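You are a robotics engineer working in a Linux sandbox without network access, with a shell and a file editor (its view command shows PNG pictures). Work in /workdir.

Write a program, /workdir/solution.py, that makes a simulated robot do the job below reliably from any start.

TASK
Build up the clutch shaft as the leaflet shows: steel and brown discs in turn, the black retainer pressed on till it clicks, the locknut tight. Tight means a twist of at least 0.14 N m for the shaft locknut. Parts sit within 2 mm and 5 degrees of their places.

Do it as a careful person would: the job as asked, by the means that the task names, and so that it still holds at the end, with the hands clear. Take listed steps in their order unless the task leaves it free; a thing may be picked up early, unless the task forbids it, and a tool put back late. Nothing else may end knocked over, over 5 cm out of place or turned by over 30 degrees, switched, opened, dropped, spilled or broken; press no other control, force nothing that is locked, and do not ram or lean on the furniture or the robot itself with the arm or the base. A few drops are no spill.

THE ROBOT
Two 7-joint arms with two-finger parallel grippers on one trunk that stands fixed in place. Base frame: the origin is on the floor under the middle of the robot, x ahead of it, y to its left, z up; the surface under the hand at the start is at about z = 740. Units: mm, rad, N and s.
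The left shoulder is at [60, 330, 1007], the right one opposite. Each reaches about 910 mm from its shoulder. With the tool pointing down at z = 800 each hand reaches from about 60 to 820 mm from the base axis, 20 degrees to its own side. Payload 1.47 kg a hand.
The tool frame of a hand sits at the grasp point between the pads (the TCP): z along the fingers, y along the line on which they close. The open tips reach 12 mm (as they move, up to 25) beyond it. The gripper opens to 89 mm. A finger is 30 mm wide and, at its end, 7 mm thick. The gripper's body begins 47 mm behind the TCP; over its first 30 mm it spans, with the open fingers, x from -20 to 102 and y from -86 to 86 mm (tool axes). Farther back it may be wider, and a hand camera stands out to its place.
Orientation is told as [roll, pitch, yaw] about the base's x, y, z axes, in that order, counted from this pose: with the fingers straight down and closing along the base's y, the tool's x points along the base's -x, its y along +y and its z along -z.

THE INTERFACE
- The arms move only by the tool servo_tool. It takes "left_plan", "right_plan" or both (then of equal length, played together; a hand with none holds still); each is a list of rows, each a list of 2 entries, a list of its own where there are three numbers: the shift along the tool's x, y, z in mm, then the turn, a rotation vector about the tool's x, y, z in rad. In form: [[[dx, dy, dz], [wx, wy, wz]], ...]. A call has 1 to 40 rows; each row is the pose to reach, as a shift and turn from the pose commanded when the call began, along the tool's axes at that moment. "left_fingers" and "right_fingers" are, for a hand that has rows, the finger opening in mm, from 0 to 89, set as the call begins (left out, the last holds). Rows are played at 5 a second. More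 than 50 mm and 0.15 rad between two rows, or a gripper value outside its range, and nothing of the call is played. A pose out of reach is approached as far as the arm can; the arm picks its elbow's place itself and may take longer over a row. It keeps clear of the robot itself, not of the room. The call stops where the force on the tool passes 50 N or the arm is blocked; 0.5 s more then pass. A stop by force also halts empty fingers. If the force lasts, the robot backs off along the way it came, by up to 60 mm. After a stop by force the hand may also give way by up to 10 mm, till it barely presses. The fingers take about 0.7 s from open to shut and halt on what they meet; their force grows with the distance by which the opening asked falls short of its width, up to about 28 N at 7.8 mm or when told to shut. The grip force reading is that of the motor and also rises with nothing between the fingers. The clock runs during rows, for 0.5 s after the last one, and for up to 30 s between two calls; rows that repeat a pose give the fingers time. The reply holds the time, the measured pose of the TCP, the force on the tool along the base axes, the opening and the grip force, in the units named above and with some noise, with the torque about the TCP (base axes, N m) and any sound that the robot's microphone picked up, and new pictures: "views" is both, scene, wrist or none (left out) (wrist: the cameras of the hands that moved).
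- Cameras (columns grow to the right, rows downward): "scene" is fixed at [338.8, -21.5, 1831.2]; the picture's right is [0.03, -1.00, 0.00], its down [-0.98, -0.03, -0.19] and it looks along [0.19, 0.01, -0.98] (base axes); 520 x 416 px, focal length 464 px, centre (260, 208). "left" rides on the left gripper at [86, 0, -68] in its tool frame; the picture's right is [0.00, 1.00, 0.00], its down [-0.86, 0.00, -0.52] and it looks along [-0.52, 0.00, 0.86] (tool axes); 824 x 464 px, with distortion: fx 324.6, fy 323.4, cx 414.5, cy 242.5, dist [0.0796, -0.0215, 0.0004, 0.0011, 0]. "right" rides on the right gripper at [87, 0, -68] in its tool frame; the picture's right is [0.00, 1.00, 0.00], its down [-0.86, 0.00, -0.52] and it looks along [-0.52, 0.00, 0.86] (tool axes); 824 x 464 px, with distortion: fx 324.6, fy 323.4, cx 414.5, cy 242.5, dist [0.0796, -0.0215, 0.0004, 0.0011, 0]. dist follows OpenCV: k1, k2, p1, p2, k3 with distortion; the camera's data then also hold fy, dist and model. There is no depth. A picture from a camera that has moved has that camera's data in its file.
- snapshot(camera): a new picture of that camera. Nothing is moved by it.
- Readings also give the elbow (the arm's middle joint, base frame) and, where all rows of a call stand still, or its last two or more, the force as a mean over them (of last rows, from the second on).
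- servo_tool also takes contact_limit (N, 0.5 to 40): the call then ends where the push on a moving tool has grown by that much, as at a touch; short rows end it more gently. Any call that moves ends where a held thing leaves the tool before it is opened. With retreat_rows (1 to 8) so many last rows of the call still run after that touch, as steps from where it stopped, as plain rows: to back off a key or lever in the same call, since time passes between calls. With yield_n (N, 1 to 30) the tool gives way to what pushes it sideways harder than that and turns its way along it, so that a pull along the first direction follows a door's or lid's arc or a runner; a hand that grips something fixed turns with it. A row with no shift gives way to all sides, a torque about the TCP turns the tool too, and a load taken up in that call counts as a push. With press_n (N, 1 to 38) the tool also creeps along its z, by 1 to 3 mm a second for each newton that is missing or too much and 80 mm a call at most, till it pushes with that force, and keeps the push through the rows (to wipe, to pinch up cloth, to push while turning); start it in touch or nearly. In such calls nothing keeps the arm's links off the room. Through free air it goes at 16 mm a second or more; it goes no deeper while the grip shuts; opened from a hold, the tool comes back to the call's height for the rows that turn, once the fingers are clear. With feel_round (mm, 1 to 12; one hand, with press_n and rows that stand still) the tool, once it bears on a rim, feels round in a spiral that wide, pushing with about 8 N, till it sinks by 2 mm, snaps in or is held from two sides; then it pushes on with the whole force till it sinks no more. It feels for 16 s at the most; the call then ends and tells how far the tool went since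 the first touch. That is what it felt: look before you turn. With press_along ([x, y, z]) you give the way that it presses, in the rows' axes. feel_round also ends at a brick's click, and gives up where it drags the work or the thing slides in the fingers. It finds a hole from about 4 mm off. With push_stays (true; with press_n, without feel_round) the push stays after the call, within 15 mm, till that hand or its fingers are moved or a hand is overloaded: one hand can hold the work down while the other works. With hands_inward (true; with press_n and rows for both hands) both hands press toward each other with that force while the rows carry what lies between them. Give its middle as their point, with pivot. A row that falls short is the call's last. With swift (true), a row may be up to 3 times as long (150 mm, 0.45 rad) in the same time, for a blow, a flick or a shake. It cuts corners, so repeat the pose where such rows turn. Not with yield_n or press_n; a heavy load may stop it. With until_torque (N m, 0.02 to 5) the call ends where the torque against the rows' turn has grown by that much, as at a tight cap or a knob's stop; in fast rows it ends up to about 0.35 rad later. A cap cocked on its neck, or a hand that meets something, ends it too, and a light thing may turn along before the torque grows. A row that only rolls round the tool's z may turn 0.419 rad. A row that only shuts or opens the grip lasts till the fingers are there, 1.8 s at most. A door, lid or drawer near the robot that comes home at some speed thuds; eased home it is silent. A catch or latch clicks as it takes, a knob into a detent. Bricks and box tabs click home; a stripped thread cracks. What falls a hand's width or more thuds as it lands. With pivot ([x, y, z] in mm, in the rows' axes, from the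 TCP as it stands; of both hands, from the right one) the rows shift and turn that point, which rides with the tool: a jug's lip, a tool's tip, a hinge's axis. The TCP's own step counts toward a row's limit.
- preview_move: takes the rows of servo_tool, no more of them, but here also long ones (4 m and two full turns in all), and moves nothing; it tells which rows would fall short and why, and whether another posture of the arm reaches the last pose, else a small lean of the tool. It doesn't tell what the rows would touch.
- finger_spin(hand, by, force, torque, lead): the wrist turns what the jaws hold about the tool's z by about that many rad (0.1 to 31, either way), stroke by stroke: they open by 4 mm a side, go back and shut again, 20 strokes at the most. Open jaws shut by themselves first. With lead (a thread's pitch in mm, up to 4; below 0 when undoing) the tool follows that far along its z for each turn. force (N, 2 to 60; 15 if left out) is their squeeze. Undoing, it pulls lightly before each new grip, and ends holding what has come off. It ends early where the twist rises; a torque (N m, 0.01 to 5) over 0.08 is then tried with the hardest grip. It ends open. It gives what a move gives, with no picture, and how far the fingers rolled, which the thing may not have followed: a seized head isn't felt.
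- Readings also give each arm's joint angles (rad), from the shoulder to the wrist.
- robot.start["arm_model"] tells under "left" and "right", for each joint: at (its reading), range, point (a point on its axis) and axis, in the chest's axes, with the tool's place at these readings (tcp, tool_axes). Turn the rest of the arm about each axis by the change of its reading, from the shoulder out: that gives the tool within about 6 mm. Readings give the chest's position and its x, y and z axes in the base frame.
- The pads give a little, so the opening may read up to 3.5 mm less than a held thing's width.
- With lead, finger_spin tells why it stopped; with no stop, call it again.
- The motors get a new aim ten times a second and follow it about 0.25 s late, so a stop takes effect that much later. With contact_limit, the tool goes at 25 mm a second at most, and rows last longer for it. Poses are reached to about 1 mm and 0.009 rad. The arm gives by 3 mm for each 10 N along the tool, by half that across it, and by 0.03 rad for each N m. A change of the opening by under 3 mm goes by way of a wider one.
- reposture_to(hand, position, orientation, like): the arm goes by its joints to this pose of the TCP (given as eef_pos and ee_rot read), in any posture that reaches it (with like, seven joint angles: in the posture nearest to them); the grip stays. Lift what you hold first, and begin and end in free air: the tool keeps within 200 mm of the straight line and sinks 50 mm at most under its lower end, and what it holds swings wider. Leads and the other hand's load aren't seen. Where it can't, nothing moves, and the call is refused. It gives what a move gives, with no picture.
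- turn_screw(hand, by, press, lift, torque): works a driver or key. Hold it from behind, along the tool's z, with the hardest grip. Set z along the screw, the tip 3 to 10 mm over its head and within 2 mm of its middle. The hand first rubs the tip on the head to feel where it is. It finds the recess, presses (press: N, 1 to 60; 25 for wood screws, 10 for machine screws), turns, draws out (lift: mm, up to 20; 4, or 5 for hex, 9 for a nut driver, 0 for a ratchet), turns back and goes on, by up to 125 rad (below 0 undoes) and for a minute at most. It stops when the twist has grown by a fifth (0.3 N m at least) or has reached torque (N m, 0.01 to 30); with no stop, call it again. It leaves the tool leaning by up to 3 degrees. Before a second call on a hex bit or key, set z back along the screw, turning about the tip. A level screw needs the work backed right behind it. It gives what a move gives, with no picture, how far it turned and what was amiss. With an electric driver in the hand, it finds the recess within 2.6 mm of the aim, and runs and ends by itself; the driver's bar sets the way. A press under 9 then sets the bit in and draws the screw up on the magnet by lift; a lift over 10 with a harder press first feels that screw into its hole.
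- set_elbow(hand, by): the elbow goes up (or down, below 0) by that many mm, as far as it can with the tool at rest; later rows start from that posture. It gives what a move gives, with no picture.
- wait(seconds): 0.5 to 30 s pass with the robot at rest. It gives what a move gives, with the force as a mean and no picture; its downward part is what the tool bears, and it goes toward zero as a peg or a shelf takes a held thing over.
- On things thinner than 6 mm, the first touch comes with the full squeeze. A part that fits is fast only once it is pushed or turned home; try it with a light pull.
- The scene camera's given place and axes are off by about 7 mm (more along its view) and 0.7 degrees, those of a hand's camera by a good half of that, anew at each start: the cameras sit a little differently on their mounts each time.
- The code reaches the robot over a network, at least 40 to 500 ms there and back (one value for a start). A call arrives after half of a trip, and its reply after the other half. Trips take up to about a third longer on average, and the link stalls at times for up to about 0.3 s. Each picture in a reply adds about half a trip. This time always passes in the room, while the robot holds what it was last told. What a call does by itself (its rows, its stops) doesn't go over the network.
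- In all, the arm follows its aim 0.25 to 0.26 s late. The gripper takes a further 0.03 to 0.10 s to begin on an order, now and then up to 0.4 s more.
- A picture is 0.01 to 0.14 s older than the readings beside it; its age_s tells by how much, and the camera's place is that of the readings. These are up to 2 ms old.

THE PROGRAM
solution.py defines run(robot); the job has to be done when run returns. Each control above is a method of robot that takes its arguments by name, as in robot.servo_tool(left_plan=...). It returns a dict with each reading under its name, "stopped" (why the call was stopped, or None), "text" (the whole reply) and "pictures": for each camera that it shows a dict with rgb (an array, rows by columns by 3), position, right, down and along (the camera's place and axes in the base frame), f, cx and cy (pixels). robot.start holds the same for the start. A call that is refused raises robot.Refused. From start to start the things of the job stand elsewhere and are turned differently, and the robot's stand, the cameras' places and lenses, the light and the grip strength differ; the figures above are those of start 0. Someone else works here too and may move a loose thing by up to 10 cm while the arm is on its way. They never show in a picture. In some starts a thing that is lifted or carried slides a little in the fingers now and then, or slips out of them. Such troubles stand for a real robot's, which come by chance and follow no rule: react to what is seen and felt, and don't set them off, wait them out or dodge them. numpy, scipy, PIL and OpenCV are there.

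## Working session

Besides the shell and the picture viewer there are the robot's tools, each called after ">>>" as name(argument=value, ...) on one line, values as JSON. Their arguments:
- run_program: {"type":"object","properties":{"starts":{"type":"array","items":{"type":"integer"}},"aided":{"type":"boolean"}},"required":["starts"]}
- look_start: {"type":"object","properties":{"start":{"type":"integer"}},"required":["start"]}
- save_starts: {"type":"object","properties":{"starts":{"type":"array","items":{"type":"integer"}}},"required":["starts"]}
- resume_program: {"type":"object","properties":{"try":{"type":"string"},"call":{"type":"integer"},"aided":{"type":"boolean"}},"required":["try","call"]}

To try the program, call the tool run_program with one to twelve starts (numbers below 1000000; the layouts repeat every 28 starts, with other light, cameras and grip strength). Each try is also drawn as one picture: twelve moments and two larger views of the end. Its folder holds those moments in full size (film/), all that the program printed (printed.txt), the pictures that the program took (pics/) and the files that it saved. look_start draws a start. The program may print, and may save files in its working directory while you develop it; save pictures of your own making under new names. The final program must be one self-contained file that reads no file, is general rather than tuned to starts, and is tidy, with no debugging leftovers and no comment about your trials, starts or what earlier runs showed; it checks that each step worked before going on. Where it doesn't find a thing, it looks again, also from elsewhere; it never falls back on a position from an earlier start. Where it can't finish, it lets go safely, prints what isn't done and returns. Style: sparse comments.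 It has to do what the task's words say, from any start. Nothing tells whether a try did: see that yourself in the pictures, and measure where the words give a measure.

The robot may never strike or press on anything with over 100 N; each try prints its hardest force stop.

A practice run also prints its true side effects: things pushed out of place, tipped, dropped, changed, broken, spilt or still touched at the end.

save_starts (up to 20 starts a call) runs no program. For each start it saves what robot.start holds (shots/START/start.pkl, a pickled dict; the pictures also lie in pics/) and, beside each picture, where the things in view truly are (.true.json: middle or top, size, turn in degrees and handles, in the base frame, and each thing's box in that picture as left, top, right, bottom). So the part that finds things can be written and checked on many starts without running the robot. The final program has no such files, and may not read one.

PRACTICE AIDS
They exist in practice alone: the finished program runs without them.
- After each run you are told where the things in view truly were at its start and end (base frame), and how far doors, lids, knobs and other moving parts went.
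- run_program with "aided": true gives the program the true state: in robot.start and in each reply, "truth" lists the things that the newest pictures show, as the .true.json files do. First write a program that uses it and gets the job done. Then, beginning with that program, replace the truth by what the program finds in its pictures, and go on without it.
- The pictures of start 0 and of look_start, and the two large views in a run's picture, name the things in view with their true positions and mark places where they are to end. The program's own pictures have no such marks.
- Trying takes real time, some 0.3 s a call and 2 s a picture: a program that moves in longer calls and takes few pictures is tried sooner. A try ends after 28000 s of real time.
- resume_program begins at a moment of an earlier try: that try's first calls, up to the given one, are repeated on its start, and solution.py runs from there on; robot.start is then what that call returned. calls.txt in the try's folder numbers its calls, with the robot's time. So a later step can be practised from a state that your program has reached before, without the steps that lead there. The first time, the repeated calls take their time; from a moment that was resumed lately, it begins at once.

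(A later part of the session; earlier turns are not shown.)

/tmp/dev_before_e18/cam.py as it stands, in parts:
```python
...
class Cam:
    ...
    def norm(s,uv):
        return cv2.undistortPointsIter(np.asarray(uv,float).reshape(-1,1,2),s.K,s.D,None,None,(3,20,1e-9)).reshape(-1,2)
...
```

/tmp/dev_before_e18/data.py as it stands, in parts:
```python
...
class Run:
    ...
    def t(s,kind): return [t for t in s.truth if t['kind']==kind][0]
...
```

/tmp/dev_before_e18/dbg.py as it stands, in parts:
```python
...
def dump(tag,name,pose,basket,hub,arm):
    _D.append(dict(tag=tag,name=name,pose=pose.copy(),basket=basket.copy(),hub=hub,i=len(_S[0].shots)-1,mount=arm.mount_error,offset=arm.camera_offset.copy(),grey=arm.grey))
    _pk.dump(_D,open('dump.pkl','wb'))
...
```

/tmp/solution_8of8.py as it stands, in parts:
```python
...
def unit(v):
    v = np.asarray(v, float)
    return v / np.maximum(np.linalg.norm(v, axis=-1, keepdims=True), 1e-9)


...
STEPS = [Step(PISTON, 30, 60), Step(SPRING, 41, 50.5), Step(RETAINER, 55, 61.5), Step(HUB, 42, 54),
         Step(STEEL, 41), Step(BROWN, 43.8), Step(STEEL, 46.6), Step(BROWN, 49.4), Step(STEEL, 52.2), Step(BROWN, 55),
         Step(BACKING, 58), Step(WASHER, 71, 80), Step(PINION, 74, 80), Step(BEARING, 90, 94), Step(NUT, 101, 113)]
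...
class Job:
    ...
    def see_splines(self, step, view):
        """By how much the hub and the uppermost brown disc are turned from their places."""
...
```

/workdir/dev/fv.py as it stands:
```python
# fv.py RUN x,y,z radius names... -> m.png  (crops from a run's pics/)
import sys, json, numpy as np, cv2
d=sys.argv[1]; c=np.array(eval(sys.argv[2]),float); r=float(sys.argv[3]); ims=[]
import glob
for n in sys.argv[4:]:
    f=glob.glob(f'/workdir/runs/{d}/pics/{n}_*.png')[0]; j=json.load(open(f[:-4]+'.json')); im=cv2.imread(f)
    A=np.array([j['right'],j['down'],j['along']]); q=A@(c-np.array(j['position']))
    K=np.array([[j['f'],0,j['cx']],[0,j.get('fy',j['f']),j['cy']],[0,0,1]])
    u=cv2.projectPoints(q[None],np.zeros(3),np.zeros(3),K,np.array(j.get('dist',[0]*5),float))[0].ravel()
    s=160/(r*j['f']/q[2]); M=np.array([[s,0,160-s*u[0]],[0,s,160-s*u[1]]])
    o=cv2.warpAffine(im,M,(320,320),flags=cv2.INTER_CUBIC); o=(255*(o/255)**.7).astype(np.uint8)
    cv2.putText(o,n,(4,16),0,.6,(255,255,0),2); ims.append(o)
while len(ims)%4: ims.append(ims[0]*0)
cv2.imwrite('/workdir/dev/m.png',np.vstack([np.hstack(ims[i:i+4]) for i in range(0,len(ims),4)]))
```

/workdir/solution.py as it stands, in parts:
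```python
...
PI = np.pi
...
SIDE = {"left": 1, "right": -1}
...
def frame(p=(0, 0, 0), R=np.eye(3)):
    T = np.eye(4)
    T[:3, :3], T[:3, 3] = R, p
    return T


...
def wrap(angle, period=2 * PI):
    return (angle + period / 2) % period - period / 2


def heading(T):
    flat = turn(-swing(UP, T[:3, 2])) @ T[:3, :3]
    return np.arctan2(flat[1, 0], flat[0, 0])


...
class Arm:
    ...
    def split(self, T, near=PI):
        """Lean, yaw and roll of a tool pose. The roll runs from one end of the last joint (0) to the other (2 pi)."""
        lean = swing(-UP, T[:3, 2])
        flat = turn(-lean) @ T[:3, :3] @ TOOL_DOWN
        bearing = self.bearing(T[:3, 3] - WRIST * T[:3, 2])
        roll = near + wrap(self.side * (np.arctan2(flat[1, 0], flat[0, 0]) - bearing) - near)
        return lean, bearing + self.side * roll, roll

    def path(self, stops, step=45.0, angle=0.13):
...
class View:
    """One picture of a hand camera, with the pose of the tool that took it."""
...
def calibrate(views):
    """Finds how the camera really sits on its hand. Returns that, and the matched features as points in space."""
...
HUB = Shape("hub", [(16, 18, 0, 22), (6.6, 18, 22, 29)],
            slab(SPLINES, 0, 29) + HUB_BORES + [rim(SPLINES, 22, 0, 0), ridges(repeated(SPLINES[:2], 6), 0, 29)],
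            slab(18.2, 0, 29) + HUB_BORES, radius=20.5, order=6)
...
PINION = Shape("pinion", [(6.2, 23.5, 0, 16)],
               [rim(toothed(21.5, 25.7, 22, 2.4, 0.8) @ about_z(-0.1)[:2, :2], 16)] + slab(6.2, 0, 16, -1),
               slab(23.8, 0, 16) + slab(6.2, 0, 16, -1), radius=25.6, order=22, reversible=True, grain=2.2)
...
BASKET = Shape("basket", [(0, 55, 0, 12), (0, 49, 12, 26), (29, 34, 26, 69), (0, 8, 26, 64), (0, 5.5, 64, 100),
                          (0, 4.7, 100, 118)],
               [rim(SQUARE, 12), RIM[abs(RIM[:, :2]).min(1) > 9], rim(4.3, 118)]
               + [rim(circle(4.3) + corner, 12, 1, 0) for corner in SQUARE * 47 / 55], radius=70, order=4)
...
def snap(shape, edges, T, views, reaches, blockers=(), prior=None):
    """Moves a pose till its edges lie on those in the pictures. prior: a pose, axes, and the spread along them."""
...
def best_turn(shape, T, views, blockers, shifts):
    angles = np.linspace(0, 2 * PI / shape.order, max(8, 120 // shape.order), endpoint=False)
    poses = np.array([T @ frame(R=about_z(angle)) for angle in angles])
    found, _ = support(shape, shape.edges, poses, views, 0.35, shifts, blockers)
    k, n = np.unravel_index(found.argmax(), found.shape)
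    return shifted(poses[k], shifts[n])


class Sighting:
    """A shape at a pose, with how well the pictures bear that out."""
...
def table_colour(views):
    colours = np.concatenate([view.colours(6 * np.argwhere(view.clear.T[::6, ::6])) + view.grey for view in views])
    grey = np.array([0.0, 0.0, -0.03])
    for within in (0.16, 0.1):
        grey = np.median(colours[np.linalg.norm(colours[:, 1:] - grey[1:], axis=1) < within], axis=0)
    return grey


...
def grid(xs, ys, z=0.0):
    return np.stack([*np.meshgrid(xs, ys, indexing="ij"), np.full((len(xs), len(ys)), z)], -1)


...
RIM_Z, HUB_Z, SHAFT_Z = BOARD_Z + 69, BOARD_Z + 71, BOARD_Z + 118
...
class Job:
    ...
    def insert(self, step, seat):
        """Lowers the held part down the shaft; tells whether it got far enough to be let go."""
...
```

View /workdir/dev/m.png

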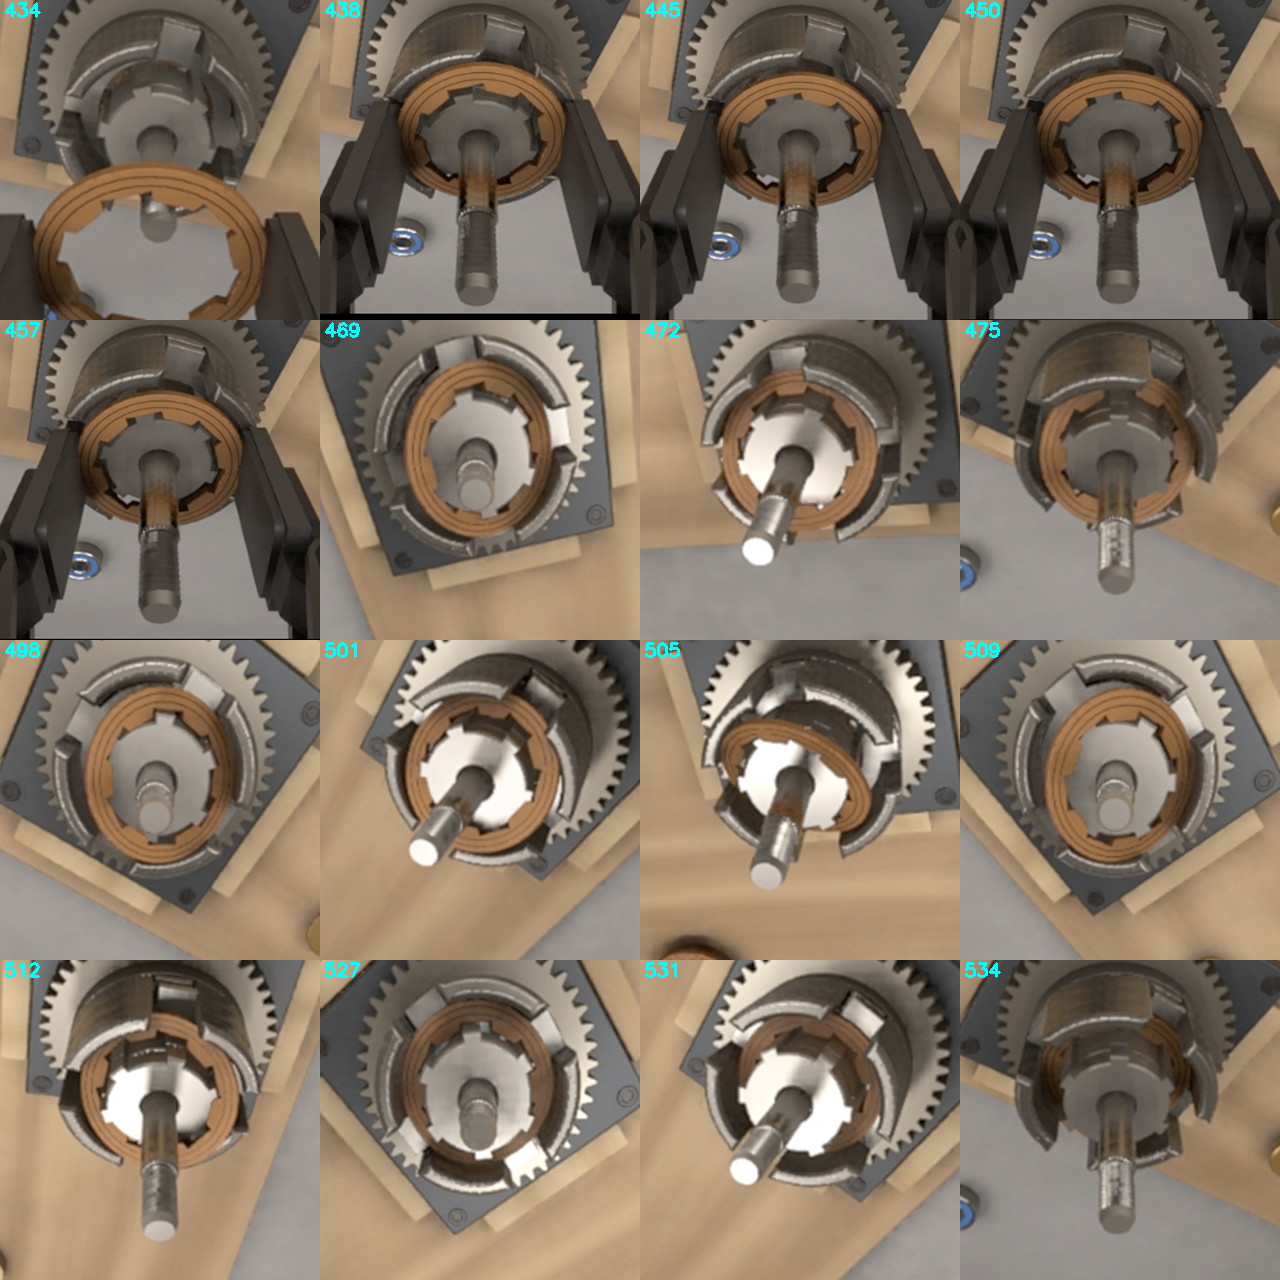

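>>> run_program(starts=[136,137,138,140])

```text
start 136: the program ran to its end; ended at 1626 s after 804 calls; force stops 0; side effects: none; picture: runs/041_start136/film.png
truly, at the start (base frame, mm): clutch piston middle [690.0, 92.0, 763.0], turned 154.0 degrees; green return spring middle [480.0, 384.0, 759.0], turned -168.0 degrees; splined hub middle [639.0, -51.0, 766.0], turned 84.0 degrees; lugged steel disc middle [710.0, 185.0, 762.0], turned -90.0 degrees; brown sintered disc middle [710.0, -25.0, 762.0], turned -90.0 degrees; lugged steel disc middle [640.0, 285.0, 762.0], turned -90.0 degrees; brown sintered disc middle [640.0, -125.0, 762.0], turned -90.0 degrees; lugged steel disc middle [710.0, 385.0, 762.0], turned -90.0 degrees; brown sintered disc middle [710.0, -225.0, 762.0], turned -90.0 degrees; thick backing disc middle [733.0, 285.0, 765.0], turned -90.0 degrees; brass thrust washer middle [530.0, -45.0, 762.0], turned -90.0 degrees; clutch pinion middle [594.0, -243.0, 760.0], turned -105.0 degrees; blue sealed bearing middle [430.0, 27.0, 745.0], turned -8.0 degrees; black spring retainer middle [557.0, 173.0, 756.0], turned -149.0 degrees; shaft locknut middle [489.0, -136.0, 759.0], turned -36.0 degrees; clutch basket middle [555.0, 80.0, 811.0], turned -90.0 degrees
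truly, at the end (base frame, mm): splined hub middle [556.0, 81.0, 809.0], turned 93.0 degrees; lugged steel disc middle [556.0, 81.0, 800.0], turned -91.0 degrees; lugged steel disc middle [556.0, 80.0, 794.0], turned -90.0 degrees; lugged steel disc middle [556.0, 80.0, 806.0], turned -90.0 degrees; thick backing disc middle [555.0, 80.0, 814.0], turned -90.0 degrees; clutch pinion middle [555.0, 81.0, 834.0], turned -90.0 degrees; blue sealed bearing middle [556.0, 80.0, 847.0], turned -3.0 degrees; shaft locknut middle [555.0, 80.0, 860.0], turned -30.0 degrees; orange cloth middle [561.0, -448.0, 758.0], its own corners [[546.0, -465.0, 741.0], [500.0, -389.0, 741.0], [581.0, -358.0, 741.0], [600.0, -523.0, 741.0]], 26% lying open; checked cloth middle [674.0, -437.0, 762.0], its own corners [[727.0, -475.0, 742.0], [708.0, -367.0, 748.0], [653.0, -310.0, 755.0], [653.0, -518.0, 741.0]], 29% lying open
The clutch shaft is built up and the locknut is tight.

start 137: the program ran to its end; ended at 1707 s after 1111 calls; force stops 0; side effects: none; picture: runs/041_start137/film.png
truly, at the start (base frame, mm): clutch piston middle [706.0, 276.0, 757.0], turned 26.0 degrees; green return spring middle [593.0, 202.0, 759.0], turned -100.0 degrees; splined hub middle [440.0, -82.0, 754.0], turned 38.0 degrees; lugged steel disc middle [710.0, -15.0, 762.0], turned -90.0 degrees; brown sintered disc middle [710.0, -225.0, 762.0], turned -90.0 degrees; lugged steel disc middle [640.0, 85.0, 762.0], turned -90.0 degrees; brown sintered disc middle [640.0, -325.0, 762.0], turned -90.0 degrees; lugged steel disc middle [710.0, 185.0, 762.0], turned -90.0 degrees; brown sintered disc middle [710.0, -425.0, 762.0], turned -90.0 degrees; thick backing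 disc middle [733.0, 85.0, 765.0], turned -90.0 degrees; brass thrust washer middle [530.0, -245.0, 762.0], turned -90.0 degrees; clutch pinion middle [522.0, -462.0, 760.0], turned -176.0 degrees; blue sealed bearing middle [428.0, -193.0, 745.0], turned 81.0 degrees; black spring retainer middle [633.0, -29.0, 756.0], turned -47.0 degrees; shaft locknut middle [593.0, -430.0, 759.0], turned -79.0 degrees; teal t-shirt middle [372.0, 603.0, 794.0], its own corners (two of the hem, then the upper outer ends) [[432.0, 609.0, 746.0], [421.0, 635.0, 745.0], [453.0, 603.0, 758.0], [411.0, 698.0, 783.0]], the middle of its top edge [353.0, 652.0, 848.0], 10% lying open
truly, at the end (base frame, mm): splined hub middle [556.0, -119.0, 809.0], turned 29.0 degrees; lugged steel disc middle [556.0, -120.0, 806.0], turned -90.0 degrees; lugged steel disc middle [556.0, -120.0, 800.0], turned -90.0 degrees; lugged steel disc middle [555.0, -120.0, 794.0], turned -90.0 degrees; thick backing disc middle [556.0, -120.0, 814.0], turned -90.0 degrees; clutch pinion middle [556.0, -120.0, 834.0], turned -107.0 degrees; blue sealed bearing middle [556.0, -120.0, 847.0], turned 97.0 degrees; shaft locknut middle [555.0, -120.0, 860.0], turned -91.0 degrees; grey laundry tote middle [480.0, 590.0, 782.0], turned -180.0 degrees; red t-shirt middle [590.0, 581.0, 796.0], its own corners (two of the hem, then the upper outer ends) [[651.0, 518.0, 745.0], [644.0, 566.0, 746.0], [593.0, 700.0, 745.0], [685.0, 581.0, 745.0]], the middle of its top edge [584.0, 649.0, 817.0], 12% lying open; orange cloth middle [561.0, -648.0, 758.0], its own corners [[546.0, -665.0, 741.0], [500.0, -589.0, 741.0], [581.0, -558.0, 741.0], [600.0, -723.0, 741.0]], 26% lying open
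Trying again: the pinion slipped from the fingers.
The clutch shaft is built up and the locknut is tight.

start 138: the program ran to its end; ended at 1575 s after 945 calls; force stops 0; side effects: none; picture: runs/041_start138/film.png
truly, at the start (base frame, mm): clutch piston middle [444.0, -7.0, 751.0], turned 7.0 degrees; green return spring middle [558.0, 415.0, 747.0], turned -116.0 degrees; splined hub middle [615.0, -67.0, 766.0], turned -102.0 degrees; lugged steel disc middle [710.0, 135.0, 762.0], turned -90.0 degrees; brown sintered disc middle [710.0, -75.0, 762.0], turned -90.0 degrees; lugged steel disc middle [640.0, 235.0, 762.0], turned -90.0 degrees; brown sintered disc middle [640.0, -175.0, 762.0], turned -90.0 degrees; lugged steel disc middle [710.0, 335.0, 762.0], turned -90.0 degrees; brown sintered disc middle [710.0, -275.0, 762.0], turned -90.0 degrees; thick backing disc middle [733.0, 235.0, 765.0], turned -90.0 degrees; brass thrust washer middle [530.0, -95.0, 762.0], turned -90.0 degrees; clutch pinion middle [787.0, -282.0, 756.0], turned -140.0 degrees; blue sealed bearing middle [585.0, -276.0, 757.0], turned -40.0 degrees; black spring retainer middle [860.0, 326.0, 744.0], turned 97.0 degrees; shaft locknut middle [534.0, -377.0, 747.0], turned -33.0 degrees; teal t-shirt middle [372.0, 753.0, 794.0], its own corners (two of the hem, then the upper outer ends) [[432.0, 759.0, 746.0], [421.0, 785.0, 745.0], [453.0, 753.0, 758.0], [411.0, 848.0, 783.0]], the middle of its top edge [353.0, 802.0, 848.0], 10% lying open
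truly, at the end (base frame, mm): splined hub middle [555.0, 30.0, 809.0], turned -90.0 degrees; lugged steel disc middle [555.0, 29.0, 800.0], turned -89.0 degrees; lugged steel disc middle [555.0, 29.0, 794.0], turned -90.0 degrees; lugged steel disc middle [556.0, 30.0, 806.0], turned -90.0 degrees; thick backing disc middle [555.0, 30.0, 814.0], turned -90.0 degrees; clutch pinion middle [555.0, 30.0, 834.0], turned -57.0 degrees; blue sealed bearing middle [555.0, 30.0, 847.0], turned -8.0 degrees; shaft locknut middle [555.0, 30.0, 860.0], turned -31.0 degrees; orange cloth middle [561.0, -498.0, 758.0], its own corners [[546.0, -515.0, 741.0], [500.0, -439.0, 741.0], [581.0, -408.0, 741.0], [600.0, -573.0, 741.0]], 26% lying open; grey laundry tote middle [480.0, 740.0, 782.0], turned -180.0 degrees; checked cloth middle [674.0, -487.0, 762.0], its own corners [[727.0, -525.0, 742.0], [708.0, -417.0, 748.0], [653.0, -360.0, 755.0], [653.0, -568.0, 741.0]], 29% lying open
Trying again: the hub is not where it was.
The clutch shaft is built up and the locknut is tight.

start 140: the program ran to its end; ended at 1843 s after 877 calls; force stops 0; side effects: none; picture: runs/041_start140/film.png
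truly, at the start (base frame, mm): clutch piston middle [452.0, 98.0, 757.0], turned 17.0 degrees; green return spring middle [664.0, 372.0, 747.0], turned 15.0 degrees; splined hub middle [666.0, -56.0, 766.0], turned 124.0 degrees; lugged steel disc middle [710.0, 85.0, 762.0], turned -90.0 degrees; brown sintered disc middle [710.0, -125.0, 762.0], turned -90.0 degrees; lugged steel disc middle [640.0, 185.0, 762.0], turned -90.0 degrees; brown sintered disc middle [640.0, -225.0, 762.0], turned -90.0 degrees; lugged steel disc middle [710.0, 285.0, 762.0], turned -90.0 degrees; brown sintered disc middle [710.0, -325.0, 762.0], turned -90.0 degrees; thick backing disc middle [733.0, 185.0, 765.0], turned -90.0 degrees; brass thrust washer middle [530.0, -145.0, 762.0], turned -90.0 degrees; clutch pinion middle [496.0, -221.0, 760.0], turned 60.0 degrees; blue sealed bearing middle [480.0, -299.0, 757.0], turned -130.0 degrees; black spring retainer middle [381.0, 247.0, 744.0], turned -129.0 degrees; shaft locknut middle [649.0, 2.0, 759.0], turned -162.0 degrees; clutch basket middle [555.0, -20.0, 811.0], turned -90.0 degrees
truly, at the end (base frame, mm): splined hub middle [556.0, -20.0, 809.0], turned 151.0 degrees; lugged steel disc middle [556.0, -20.0, 806.0], turned -90.0 degrees; lugged steel disc middle [555.0, -20.0, 794.0], turned -90.0 degrees; lugged steel disc middle [555.0, -20.0, 800.0], turned -88.0 degrees; thick backing disc middle [555.0, -20.0, 814.0], turned -89.0 degrees; clutch pinion middle [555.0, -20.0, 834.0], turned 74.0 degrees; blue sealed bearing middle [555.0, -20.0, 847.0], turned -98.0 degrees; shaft locknut middle [555.0, -20.0, 860.0], turned 150.0 degrees; orange cloth middle [561.0, -548.0, 758.0], its own corners [[546.0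, -565.0, 741.0], [500.0, -489.0, 741.0], [581.0, -458.0, 741.0], [600.0, -623.0, 741.0]], 26% lying open; grey laundry tote middle [480.0, 690.0, 782.0], turned -180.0 degrees; red t-shirt middle [590.0, 681.0, 796.0], its own corners (two of the hem, then the upper outer ends) [[650.0, 618.0, 745.0], [644.0, 666.0, 746.0], [593.0, 800.0, 745.0], [685.0, 681.0, 745.0]], the middle of its top edge [584.0, 749.0, 817.0], 12% lying open; checked cloth middle [674.0, -537.0, 762.0], its own corners [[727.0, -575.0, 742.0], [708.0, -467.0, 748.0], [653.0, -410.0, 755.0], [653.0, -618.0, 741.0]], 29% lying open
Trying again: the retainer was not gripped as meant.
Trying again: the retainer is not where it was.
The clutch shaft is built up and the locknut is tight.
```

```bash
cd /workdir; cd dev; for r in 041_start140 038_start121 039_start128; do echo $r; ls ../runs/$r/pics | grep png | sed 's/.png//;s/_left/L/;s/_right/R/' | tr '\n' ' '; echo; done; grep snapshot ../runs/041_start140/calls.txt | awk '{printf "%s:%s ", $1,$2}' | cut -c1-600
```

```text
041_start140
000L 000R 000_scene 005L 008L 010L 013L 015L 018L 020L 023L 027R 030R 032R 035R 037R 040R 042R 045R 051L 055L 059L 068L 086L 090L 093L 101L 119L 122L 125L 134L 138L 141L 146L 149L 152L 156L 164R 168R 171R 179R 193R 198R 201R 209R 227L 230L 233L 241L 245L 252L 304R 307R 310R 319R 324R 331R 385R 395R 404R 413R 423R 428L 431L 434L 443L 448L 455L 462L 469L 503R 506R 509R 522R 527R 534R 571R 580R 590R 599R 604L 607L 610L 617L 622L 627L 663R 666R 669R 676R 680R 685R 693R 700R 735R 744R 749L 754L 758L 766L 770L 772L 792L 795L 798L 806L 822R 827R 830R 837R 851R 854R 857R 864R 881L 885L 888L 895L 
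038_start121
000L 000R 000_scene 005L 008L 010L 013L 015L 017L 020L 022L 026R 029R 031R 034R 036R 038R 041R 043R 049L 054L 059L 068L 087L 092L 097L 105L 120L 124L 127L 135L 152R 155R 158R 166R 183L 186L 189L 199L 203L 211L 218L 284R 287R 292R 306R 311R 318R 325R 332R 395R 404R 413R 423R 432R 441R 451R 460R 468L 471L 474L 483L 487L 490L 521R 524R 528R 536R 540R 542R 571R 580R 590R 599R 608R 613L 618L 621L 630L 634L 664R 668R 671R 684R 688R 695R 699R 730R 739R 748R 755L 758L 761L 770L 774L 794L 797L 802L 809L 824R 827R 830R 837R 854L 857L 860L 867L 875L 891R 896R 899R 906R 
039_start128
000L 000R 000_scene 005L 007L 009L 012L 014L 017L 019L 022L 026R 028R 030R 033R 035R 037R 040R 042R 051R 055R 058R 067R 087L 090L 094L 102L 117L 121L 124L 130L 140L 143L 147L 155L 159L 162L 165L 168L 172L 175L 178L 186L 203L 206L 209L 217L 234L 238L 241L 251L 255L 262L 270L 277L 331R 336R 339R 346R 351R 356R 363R 370R 426R 435R 445R 454R 463R 473R 478L 481L 484L 492L 497L 504L 511L 518L 556R 559R 562R 575R 579R 587R 594R 598R 631R 640R 649R 659R 664L 667L 670L 684L 688L 694L 697L 700L 703L 710L 714L 717L 750R 753R 756R 766R 771R 778R 780R 809R 819R 828R 833L 836L 839L 847L 851L 858L 881R 884R 887R 896R 911R 914R 917R 926R 941R 944R 947R 954R 967R 970R 973R 980R 
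4:8.5 6:11.6 8:15.2 10:18.9 12:21.8 14:25.0 16:29.4 18:33.4 21:43.0 23:46.0 25:49.5 27:53.3 29:56.0 31:59.2 33:63.4 35:67.4 39:94.2 42:98.1 45:101.9 52:116.0 66:166.0 69:170.6 72:175.6 79:189.7 93:227.1 96:231.6 99:237.4 107:252.0 110:256.0 113:259.9 117:268.4 120:273.8 123:277.9 126:284.3 134:298.1 137:303.8 140:310.3 147:324.2 160:352.0 164:360.3 167:367.8 174:380.9 190:421.6 193:426.4 196:430.8 203:445.1 207:453.2 214:462.5 262:561.5 265:566.1 268:571.2 276:586.5 281:596.1 288:605.5 339:705.4 348:719.0 357:732.8 366:746.5 375:760.3 380:769.3 383:773.8 386:778.4 395:795.9 399:804.2 406:813.3
```

```bash
cd /workdir/dev; python fv.py 041_start140 381,247,745 130 005 008 119 122 125 134 138 141 146 149 152 156
```

```text
(no output)
```

View /workdir/dev/m.png

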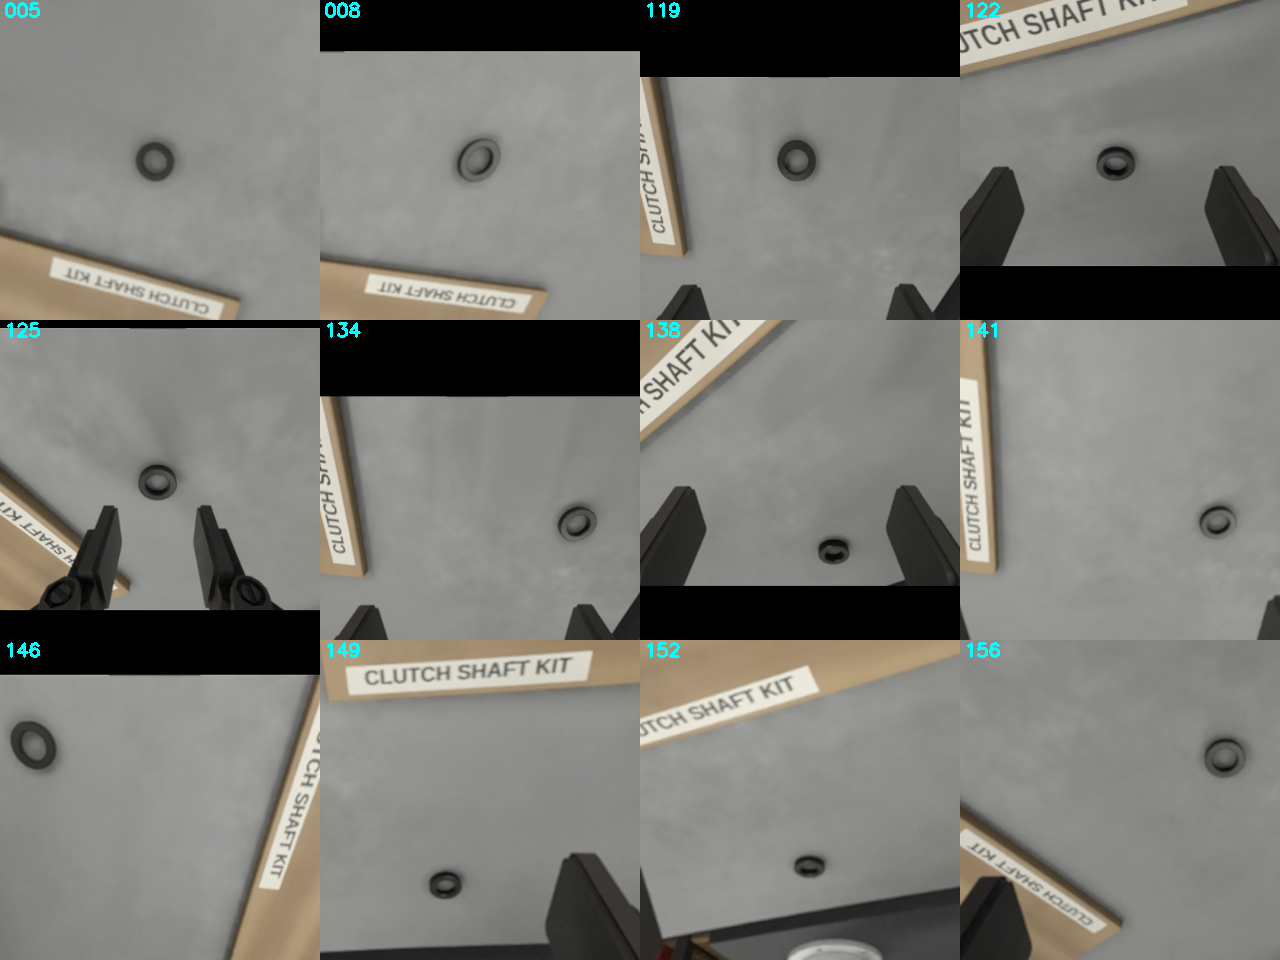

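```bash
cd /workdir/dev; cat > t_fin.py <<'EOF'
import sys, json, glob, numpy as np, cv2
sys.dont_write_bytecode=True
sys.path.insert(0,'/workdir')
from solution import *
def load(run):
    fs=sorted(glob.glob(f'/workdir/runs/{run}/pics/*_left.png')+glob.glob(f'/workdir/runs/{run}/pics/*_right.png'),key=lambda f:int(f.split('/')[-1].split('_')[0]))[2:]
    P=[]
    for f in fs:
        j=json.load(open(f[:-4]+'.json')); j['rgb']=cv2.imread(f)[...,::-1]; n,s=f.split('/')[-1][:-4].split('_'); P.append((int(n),s,j))
    cal={}
    for s in SIDE:
        vs=[View(j,89,np.zeros(6)) for n,t,j in P[:16] if t==s]; cal[s]=(calibrate(vs)[0],table_colour(vs))
    return P,cal
if __name__=='__main__':
    run=sys.argv[1]; c=eval(sys.argv[2]); P,cal=load(run)
    basket=frame([*c,BOARD_Z+BASKET.height/2])
    for a in sys.argv[3:]:
        n,what,op=a.split(':'); n,s,j=[p for p in P if p[0]==int(n)][0]
        v=View(j,float(op),cal[s][0],0,cal[s][1]); st=np.arange(-3,3.1,0.6); sh=grid(st,st).reshape(-1,3)
        shape,z={'h':(HUB,HUB_Z-HUB.height/2),'p':(PINION,BOARD_Z+82)}[what]
        bl=[(BASKET.rings,basket)]
        T=best_turn(shape,frame([*c,z]),[v],bl,sh); T=snap(shape,shape.edges,T,[v],(0.8,0.6,0.4),bl,(T,np.eye(3),[.5,.5,.01,1e-4,1e-4,.2]))
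        print(n,shape.name,T[:2,3].round(1),round(np.degrees(wrap(heading(T)+PI/2,2*PI/shape.order)),1),round(Sighting(shape,T,[v],bl).match,2))
EOF
python t_fin.py 038_start121 555,-20 730:h:89 739:h:89 748:h:89 770:h:68 774:h:68 809:h:28; python t_fin.py 039_start128 555,-20 926:p:51 954:p:32 980:p:24; python fv.py 039_start128 555,-20,842 45 926 954 980 896
```

```text
730 hub [555.  -20.3] -4.1 0.5
739 hub [554.7 -20.1] -1.7 0.57
748 hub [554.9 -19.6] 4.3 0.53
770 hub [555.3 -19.9] 4.5 0.41
774 hub [555.1 -18.8] 4.5 0.42
809 hub [555.2 -19.3] 1.5 0.46
926 pinion [557.3 -20.8] -3.9 0.01
954 pinion [554.3 -18. ] 5.8 0.4
980 pinion [554.5 -17.6] 5.6 0.36
```

View /workdir/dev/m.png

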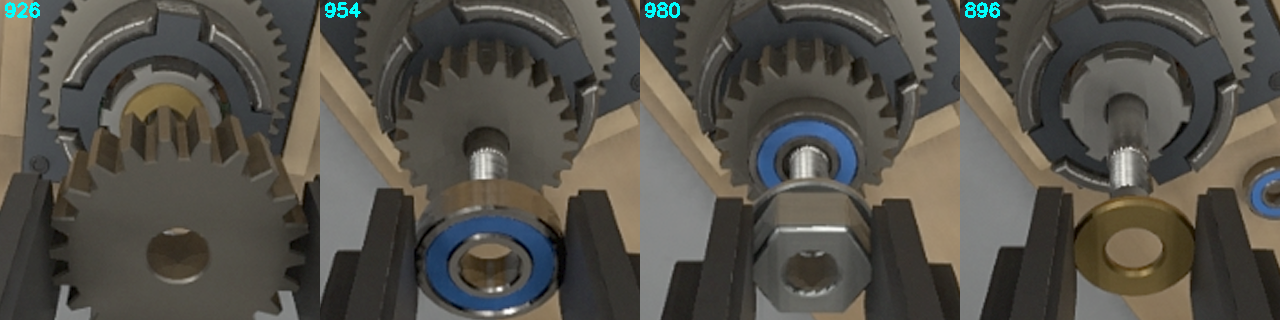

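```bash
cd /workdir/dev; cat > t_fin2.py <<'EOF'
from t_fin import *
run=sys.argv[1]; c=eval(sys.argv[2]); P,cal=load(run); rng=np.random.default_rng(0)
for a in sys.argv[3:]:
    n,s,j=[p for p in P if p[0]==int(a)][0]
    out=[]
    for k in range(10):
        v=View(j,89,cal[s][0],rng.normal(0,.4,3),cal[s][1])
        job=Job.__new__(Job); job.basket=frame([*(c+rng.normal(0,.5,2)),BOARD_Z+BASKET.height/2])
        out.append(np.degrees(job.see_splines(STEPS[9],v)))
    print(n,'hub',np.array(out)[:,0].round(1),'disc',np.array(out)[:,1].round(1))
EOF
python t_fin2.py 038_start121 555,-20 730 739 748;  python fv.py 038_start121 555,-20,820 40 730 739 748 770; ls ../runs/041_start136/pics | grep png | sed 's/.png//;s/_left/L/;s/_right/R/' | tr '\n' ' ' | cut -c400-
```

```text
730 hub [-4.2 -4.3 -2.  -2.2 -1.5 -1.5 -4.1 -4.5 -2.5 -3.9] disc [1.3 0.9 1.5 1.2 1.2 1.2 1.1 1.3 1.1 1. ]
739 hub [-1.8 -1.6 -1.6 -1.7 -1.7 -1.7 -1.7 -1.6 -1.7 -1.7] disc [1.5 1.6 1.5 1.9 1.6 1.6 1.6 1.5 1.5 1.5]
748 hub [1.  1.8 1.  4.5 0.9 0.9 1.2 0.9 0.9 1. ] disc [1.8 1.9 1.8 1.9 1.9 1.8 1.8 1.6 1.8 1.8]
 653R 662L 667L 670L 683L 687L 692L 700L 720L 723L 727L 735L 750R 753R 756R 763R 779L 782L 785L 792L 806L 809L 813L 820L 
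```

View /workdir/dev/m.png

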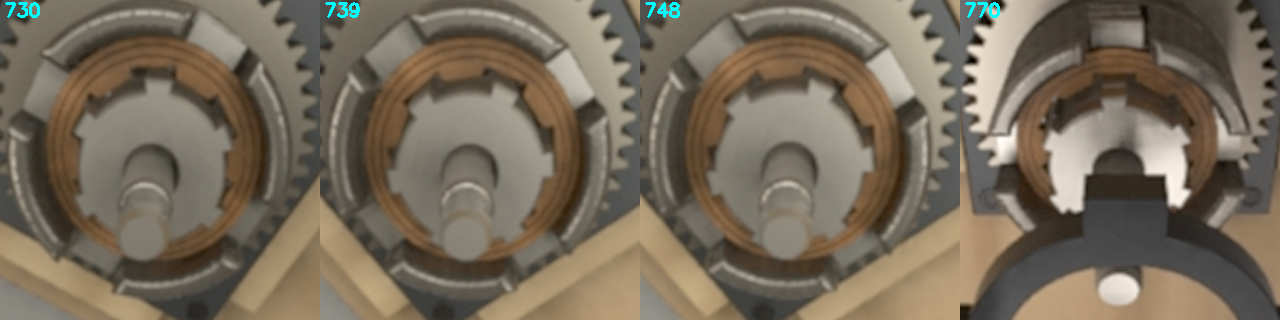

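```bash
cd /workdir/dev; cat t_yaw.py; cat data.py; cat dbg.py; ls -d ../runs/*/shots.pkl | wc -l; ls -la ../runs/0[23][0-9]_*/shots.pkl | awk '{print $5,$9}'
```

```text
import sys,pickle,numpy as np
for r in sys.argv[1:]:
    S=pickle.load(open(f'/workdir/runs/{r}/shots.pkl','rb')); print('==',r); last=None
    for i,s in enumerate(S):
        T=s['truth'] or []
        b=[t for t in T if 'basket' in t['name']]
        if not b: continue
        c=np.array(b[0]['centre'])
        on=[t for t in T if 'size' in t and np.linalg.norm((np.array(t['centre'])-c)[:2])<3 and t['centre'][2]<816 and ('hub' in t['name'] or 'brown' in t['name'])]
        o=' '.join(f"{'H' if 'hub' in t['name'] else 'b%d'%t['centre'][2]}:{(t['yaw']+15)%60-15:.0f}/{t.get('tilt')}" for t in sorted(on,key=lambda t:('hub' not in t['name'],t['centre'][2])))
        if o!=last and on: print(i,o,end=' | '); last=o
    print()
import sys,glob,pickle,os,re,time
src=''.join(open(f).read() for f in sorted(glob.glob('/workdir/dev/p[0-9]_*.py')))
open('/tmp/lib.py','w').write(src)
exec(compile(src,'/tmp/lib.py','exec'))
np.set_printoptions(precision=2,suppress=True,linewidth=170)
KEYS=dict(piston='piston',spring='return spring',retainer='retainer',hub='hub',steel='steel disc',brown='brown',backing='backing',washer='washer',pinion='pinion',bearing='bearing',nut='locknut',basket='basket',board='board',leaflet='leaflet')
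def kind_of(name):
    for k,v in KEYS.items():
        if v in name: return k
class Run:
    def __init__(s,d,recal=False):
        s.dir=d if '/' in d else f'/workdir/runs/{d}'
        s.S=pickle.load(open(s.dir+'/shots.pkl','rb')); s.views=[]; off=dict(left=0,right=0); cnt=dict(left=0,right=0)
        for i,x in enumerate(s.S):
            p=dict(x['pic']); p['rgb']=cv2.imdecode(p['rgb'],1)
            h=x['cam']; e=np.array(x['read'][h+'_eef_pos'])-View(p,0,np.zeros(6)).tool[:3,3]; cnt[h]=min(cnt[h]+1,4); off[h]=off[h]+(e-off[h])/cnt[h]
            v=View(p,x['read'][h+'_grip_width'],np.zeros(6),off[h]); v.cam=x['cam']; v.tag=x['tag']; v.read=x['read']; v.i=i
            v.truth=[dict(t,kind=kind_of(t['name'])) for t in x['truth'] or [] if kind_of(t['name'])]
            s.views.append(v)
        c=s.dir+'/cal.pkl'
        if recal or not os.path.exists(c):
            pickle.dump({h:calibrate([v for v in s.views if v.cam==h and v.tag=='survey']) for h in SIDE},open(c,'wb'))
        s.cal=pickle.load(open(c,'rb'))
        for v in s.views: v.remount(s.cal[v.cam][0])
        s.survey=[v for v in s.views if v.tag=='survey']
        for h in SIDE:
            g=table_colour([v for v in s.survey if v.cam==h])
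            for v in s.views:
                if v.cam==h: v.grey=g
        s.truth={}
        for v in s.survey:
            for t in v.truth:
                if 'size' in t: s.truth[t['name'],t['centre'][0]//20,t['centre'][1]//20]=t
        s.truth=list(s.truth.values())
    def t(s,kind): return [t for t in s.truth if t['kind']==kind][0]
    def looks(s,kind): return [v for v in s.views if kind_of(v.tag)==kind]
    def drop(s):
        for v in s.views: v.fields={}
RUNS=sorted([os.path.basename(d) for d in glob.glob('/workdir/runs/012_*')],key=lambda d:int(d.split('start')[1]))
def montage(ims,n,out='/workdir/dev/m.png'):
    ims=list(ims)
    while len(ims)%n: ims.append(ims[0]*0)
    m=np.vstack([np.hstack(ims[i:i+n]) for i in range(0,len(ims),n)])
    cv2.imwrite(out,m[:,:,::-1])
def crop(v,c,r=40,size=240,draw=None,gamma=1.0):
    uv=v.project(c); rad=r*v.K[0,0]/((np.array(c)-v.eye)@v.axes[:,2]); k=size/(2*rad)
    M=np.array([[k,0,size/2-k*uv[0]],[0,k,size/2-k*uv[1]]])
    im=cv2.warpAffine(v.rgb,M,(size,size),flags=cv2.INTER_CUBIC)
    if gamma!=1: im=(255*(im/255.)**gamma).astype(np.uint8)
    for pts,col in draw or []:
        for q in v.project(pts)@M[:,:2].T+M[:,2]: cv2.circle(im,(int(q[0]*16),int(q[1]*16)),10,col,-1,cv2.LINE_AA,4)
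    return im

SH=dict(piston=PISTON,spring=SPRING,retainer=RETAINER,hub=HUB,steel=STEEL,brown=BROWN,backing=BACKING,washer=WASHER,pinion=PINION,bearing=BEARING,nut=NUT,basket=BASKET)
def overlay(v,shape,T,r=None,size=220,blockers=(),gamma=.8):
    P,uv,n,w=outline(shape,shape.edges,T[None],v,blockers)
    return crop(v,T[:3,3],r or shape.radius*1.2+5,size,[(P[0][w[0]>0],(255,0,0))],gamma)
def tpose(t): return frame(t['centre'],about_z(np.radians(t['yaw'])))


import pickle as _pk, time as _tm, traceback as _tb
_LOG=open('log.txt','w')
def log(*a): _LOG.write(" ".join(map(str,a))+"\n"); _LOG.flush()
class _Spy:
    def __init__(s,r):
        s.__dict__.update(r=r,shots=[],last=r.start,tag='',n=0)
    def __getattr__(s,k):
        f=getattr(s.r,k)
        if k in('start','Refused'): return f
        def g(**a):
            s.__dict__['n']+=1
            try: r=f(**a)
            except s.r.Refused as e:
                log('      REFUSED',k,e); raise
            if 'time_s' in r: s.__dict__['last']=r
            L=s.last
            if k=='preview_move':
                if 'short' in r['text']: log(f'      #{s.n} preview',r['text'][:170].replace('\n',' '))
            elif k!='snapshot':
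                h=a.get('hand') or ('left' if 'left_plan' in a else 'right')
                extra=' | '.join(l for l in r['text'].split('\n') if not l.startswith(('left','right','chest','time'))).split('; the commanded')[0].replace('the force on the tool changed by as much as was asked','touch')
                log(f"      #{s.n} {L['time_s']:.0f}s",h[0],k[:5],L[h+'_eef_pos'],L[h+'_ee_rot'],'F',L[h+'_contact_force'],'w',L[h+'_grip_width'],L[h+'_grasp_force'],'q',np.array(L[h+'_joint angles'])[[0,1,2,4,6]],extra)
            for c,p in r.get('pictures',{}).items():
                q=dict(p); q['rgb']=cv2.imencode('.png',p['rgb'])[1]
                s.shots.append(dict(cam=c,pic=q,n=s.n,tag=s.tag,truth=r.get('truth'),read={x:y for x,y in L.items() if x not in('pictures','truth','text')}))
                log(f'      #{s.n} pic {len(s.shots)-1} {c}')
            return r
        return g
    def save(s): _pk.dump(s.shots,open('shots.pkl','wb'))


np.set_printoptions(precision=2,suppress=True,linewidth=200)
_S=[]
def spy(r):
    _S.append(_Spy(r)); return _S[0]
_KEY={'piston':'piston','spring':'return spring','retainer':'retainer','hub':'hub','steel disc':'steel disc','brown disc':'brown','backing disc':'backing','washer':'washer','pinion':'pinion','bearing':'bearing','locknut':'locknut','basket':'basket'}
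def compare(shape,T,tag,match):
    out=f"  {tag} {shape.name} {T[:3,3]} tilt {np.degrees(angle_between(T[:3,2],UP)):.0f} yaw {np.degrees(heading(T)):.0f} m {match:.2f}"
    for shot in _S[0].shots[::-1][:18]:
        c=[t for t in shot['truth'] or [] if _KEY[shape.name] in t['name'] and 'size' in t]
        if c:
            t=min(c,key=lambda t:np.linalg.norm(t['centre']-T[:3,3]))
            if np.linalg.norm(t['centre']-T[:3,3])<40 or len(c)==1 and 'disc' not in shape.name:
                out+=f" | err {T[:3,3]-t['centre']} true tilt {t.get('tilt')}"+(f" dyaw {np.degrees(wrap(heading(T)-np.radians(t['yaw']),2*PI/shape.order)):.1f}" if shape.order else ''); break
    log(out)
_D=[]
def dump(tag,name,pose,basket,hub,arm):
    _D.append(dict(tag=tag,name=name,pose=pose.copy(),basket=basket.copy(),hub=hub,i=len(_S[0].shots)-1,mount=arm.mount_error,offset=arm.camera_offset.copy(),grey=arm.grey))
    _pk.dump(_D,open('dump.pkl','wb'))
_ARM=('mount_error','camera_offset','pictures','grey','aim','samples')
def keep(job):
    log('KEEP',len(job.todo),'call',_S[0].n)
    _pk.dump(dict(todo=len(job.todo),basket=job.basket,hub=job.hub,leaflet=job.leaflet,ground=cv2.imencode('.png',((job.ground.heights-700)*50).astype(np.uint16))[1],arm=job.arm.name,
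      loose=[(p.shape.name,p.pose,p.length) for p in job.loose],arms=[{k:getattr(a,k) for k in _ARM} for a in job.arms]),open(f'state{len(job.todo)}.pkl','wb'))
RESUME=None
def resume(job,robot):
    if not RESUME: return False
    s=_pk.load(open(RESUME,'rb')); job.todo=job.todo[-s['todo']:]; job.basket,job.hub,job.leaflet=s['basket'],s['hub'],s.get('leaflet')
    job.ground=Terrain(cv2.imdecode(s['ground'],-1).astype(np.float32)/50+700)
    for name,pose,length in s['loose']:
        p=Sighting([x for x in STACK if x.name==name][0],pose,[]); p.length=length; job.loose.append(p)
    for a,d in zip(job.arms,s['arms']):
        a.__dict__.update(d)
        if distance(a.aim,a.measured())>3: a.resync()
        if a.name==s['arm']: job.arm=a
    return True
54
5 ../runs/020_start2/shots.pkl
5 ../runs/021_start3/shots.pkl
1775065 ../runs/022_start0/shots.pkl
80326655 ../runs/024_start21/shots.pkl
58188924 ../runs/024_start26/shots.pkl
48648738 ../runs/024_start6/shots.pkl
26620625 ../runs/025_start6/shots.pkl
168604235 ../runs/026_start29/shots.pkl
237714496 ../runs/026_start40/shots.pkl
48077656 ../runs/026_start43/shots.pkl
114499216 ../runs/026_start48/shots.pkl
128590096 ../runs/028_start32/shots.pkl
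153362835 ../runs/028_start43/shots.pkl
186819250 ../runs/028_start50/shots.pkl
124647467 ../runs/028_start55/shots.pkl
49388364 ../runs/029_start57/shots.pkl
52381627 ../runs/029_start61/shots.pkl
46948138 ../runs/029_start68/shots.pkl
45230426 ../runs/029_start71/shots.pkl
12759935 ../runs/030_start71/shots.pkl
18086727 ../runs/031_start71/shots.pkl
17876110 ../runs/032_start71/shots.pkl
55515777 ../runs/033_start59/shots.pkl
21676580 ../runs/033_start60/shots.pkl
50588153 ../runs/033_start78/shots.pkl
44483474 ../runs/033_start83/shots.pkl
1757418 ../runs/034_start60/shots.pkl
38372157 ../runs/035_start60/shots.pkl
19171356 ../runs/036_start60/shots.pkl
49385261 ../runs/037_start62/shots.pkl
65925635 ../runs/037_start76/shots.pkl
57337855 ../runs/037_start77/shots.pkl
47343364 ../runs/037_start88/shots.pkl
```

```bash
cd /workdir/dev; cat > t_hy0.py <<'EOF'
from data import *
out=[]
for d in sorted(glob.glob('/workdir/runs/02[89]_*')+glob.glob('/workdir/runs/03[37]_*')):
    if not os.path.exists(d+'/dump.pkl'): continue
    S=pickle.load(open(d+'/shots.pkl','rb')); D=pickle.load(open(d+'/dump.pkl','rb'))
    cal={}
    for x in D: cal[S[x['i']]['cam']]=x
    n=0
    for i,x in enumerate(S):
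        T=x['truth'] or []; h=x['cam']
        hub=[t for t in T if 'hub' in t['name'] and abs(t['centre'][2]-808.6)<1.5]
        if not hub or h not in cal or x['read'][h+'_grip_width']<85: continue
        c=np.array(hub[0]['centre'])
        on=[t for t in T if 'size' in t and np.linalg.norm((np.array(t['centre'])-c)[:2])<3 and 'basket' not in t['name'] and 'hub' not in t['name']]
        if not on: continue
        top=max(on,key=lambda t:t['centre'][2])
        p=x['pic']; ray=c-np.array(p['position'])
        if 'brown' not in top['name'] or np.linalg.norm(ray)>215 or unit(ray)@p['along']<0.9: continue
        near=min(D,key=lambda e:abs(e['i']-i))
        out.append(dict(run=d[-11:],i=i,pic=p,mount=cal[h]['mount'],offset=cal[h]['offset'],grey=cal[h]['grey'],basket=near['basket'],hub=hub[0],top=top)); n+=1
    print(d,n)
pickle.dump(out,open('/tmp/hubset.pkl','wb')); print(len(out),out[0]['hub'])
EOF
python t_hy0.py
```

```text
/workdir/runs/028_start32 0
/workdir/runs/028_start43 0
/workdir/runs/028_start50 0Traceback (most recent call last):
  File "/workdir/dev/t_hy0.py", line 7, in <module>
    for x in D: cal[S[x['i']]['cam']]=x
                    ~^^^^^^^^
IndexError: list index out of range
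```

```bash
cd /workdir/dev; sed -i "s#glob.glob('/workdir/runs/02\[89\]_\*')#glob.glob('/workdir/runs/029_*')#; s#for x in D: cal#for x in D:\n        if x['i']<len(S): cal#" t_hy0.py; python t_hy0.py; python - <<'EOF'
import pickle
S=pickle.load(open('/workdir/runs/037_start88/shots.pkl','rb'))
for x in S[::-1]:
    h=[t for t in x['truth'] or [] if 'hub' in t['name']]
    if h: print(h); break
EOF
```

```text
/workdir/runs/029_start57 0
/workdir/runs/029_start61 0
/workdir/runs/029_start68 0
/workdir/runs/029_start71 0
/workdir/runs/033_start59 0
/workdir/runs/033_start60 0
/workdir/runs/033_start78 8
/workdir/runs/033_start83 0
/workdir/runs/037_start62 0
/workdir/runs/037_start76 0
/workdir/runs/037_start77 0
/workdir/runs/037_start88 0
8 {'name': 'splined hub', 'centre': [555.0, -20.0, 809.0], 'size': [41.0, 38.0, 29.0], 'yaw': 150.0, 'tilt': 0, 'foot_top_z': [794.0, 823.0]}
[{'name': 'splined hub', 'centre': [556.0, -120.0, 809.0], 'size': [41.0, 38.0, 29.0], 'yaw': 30.0, 'tilt': 0, 'foot_top_z': [794.0, 823.0]}]
```

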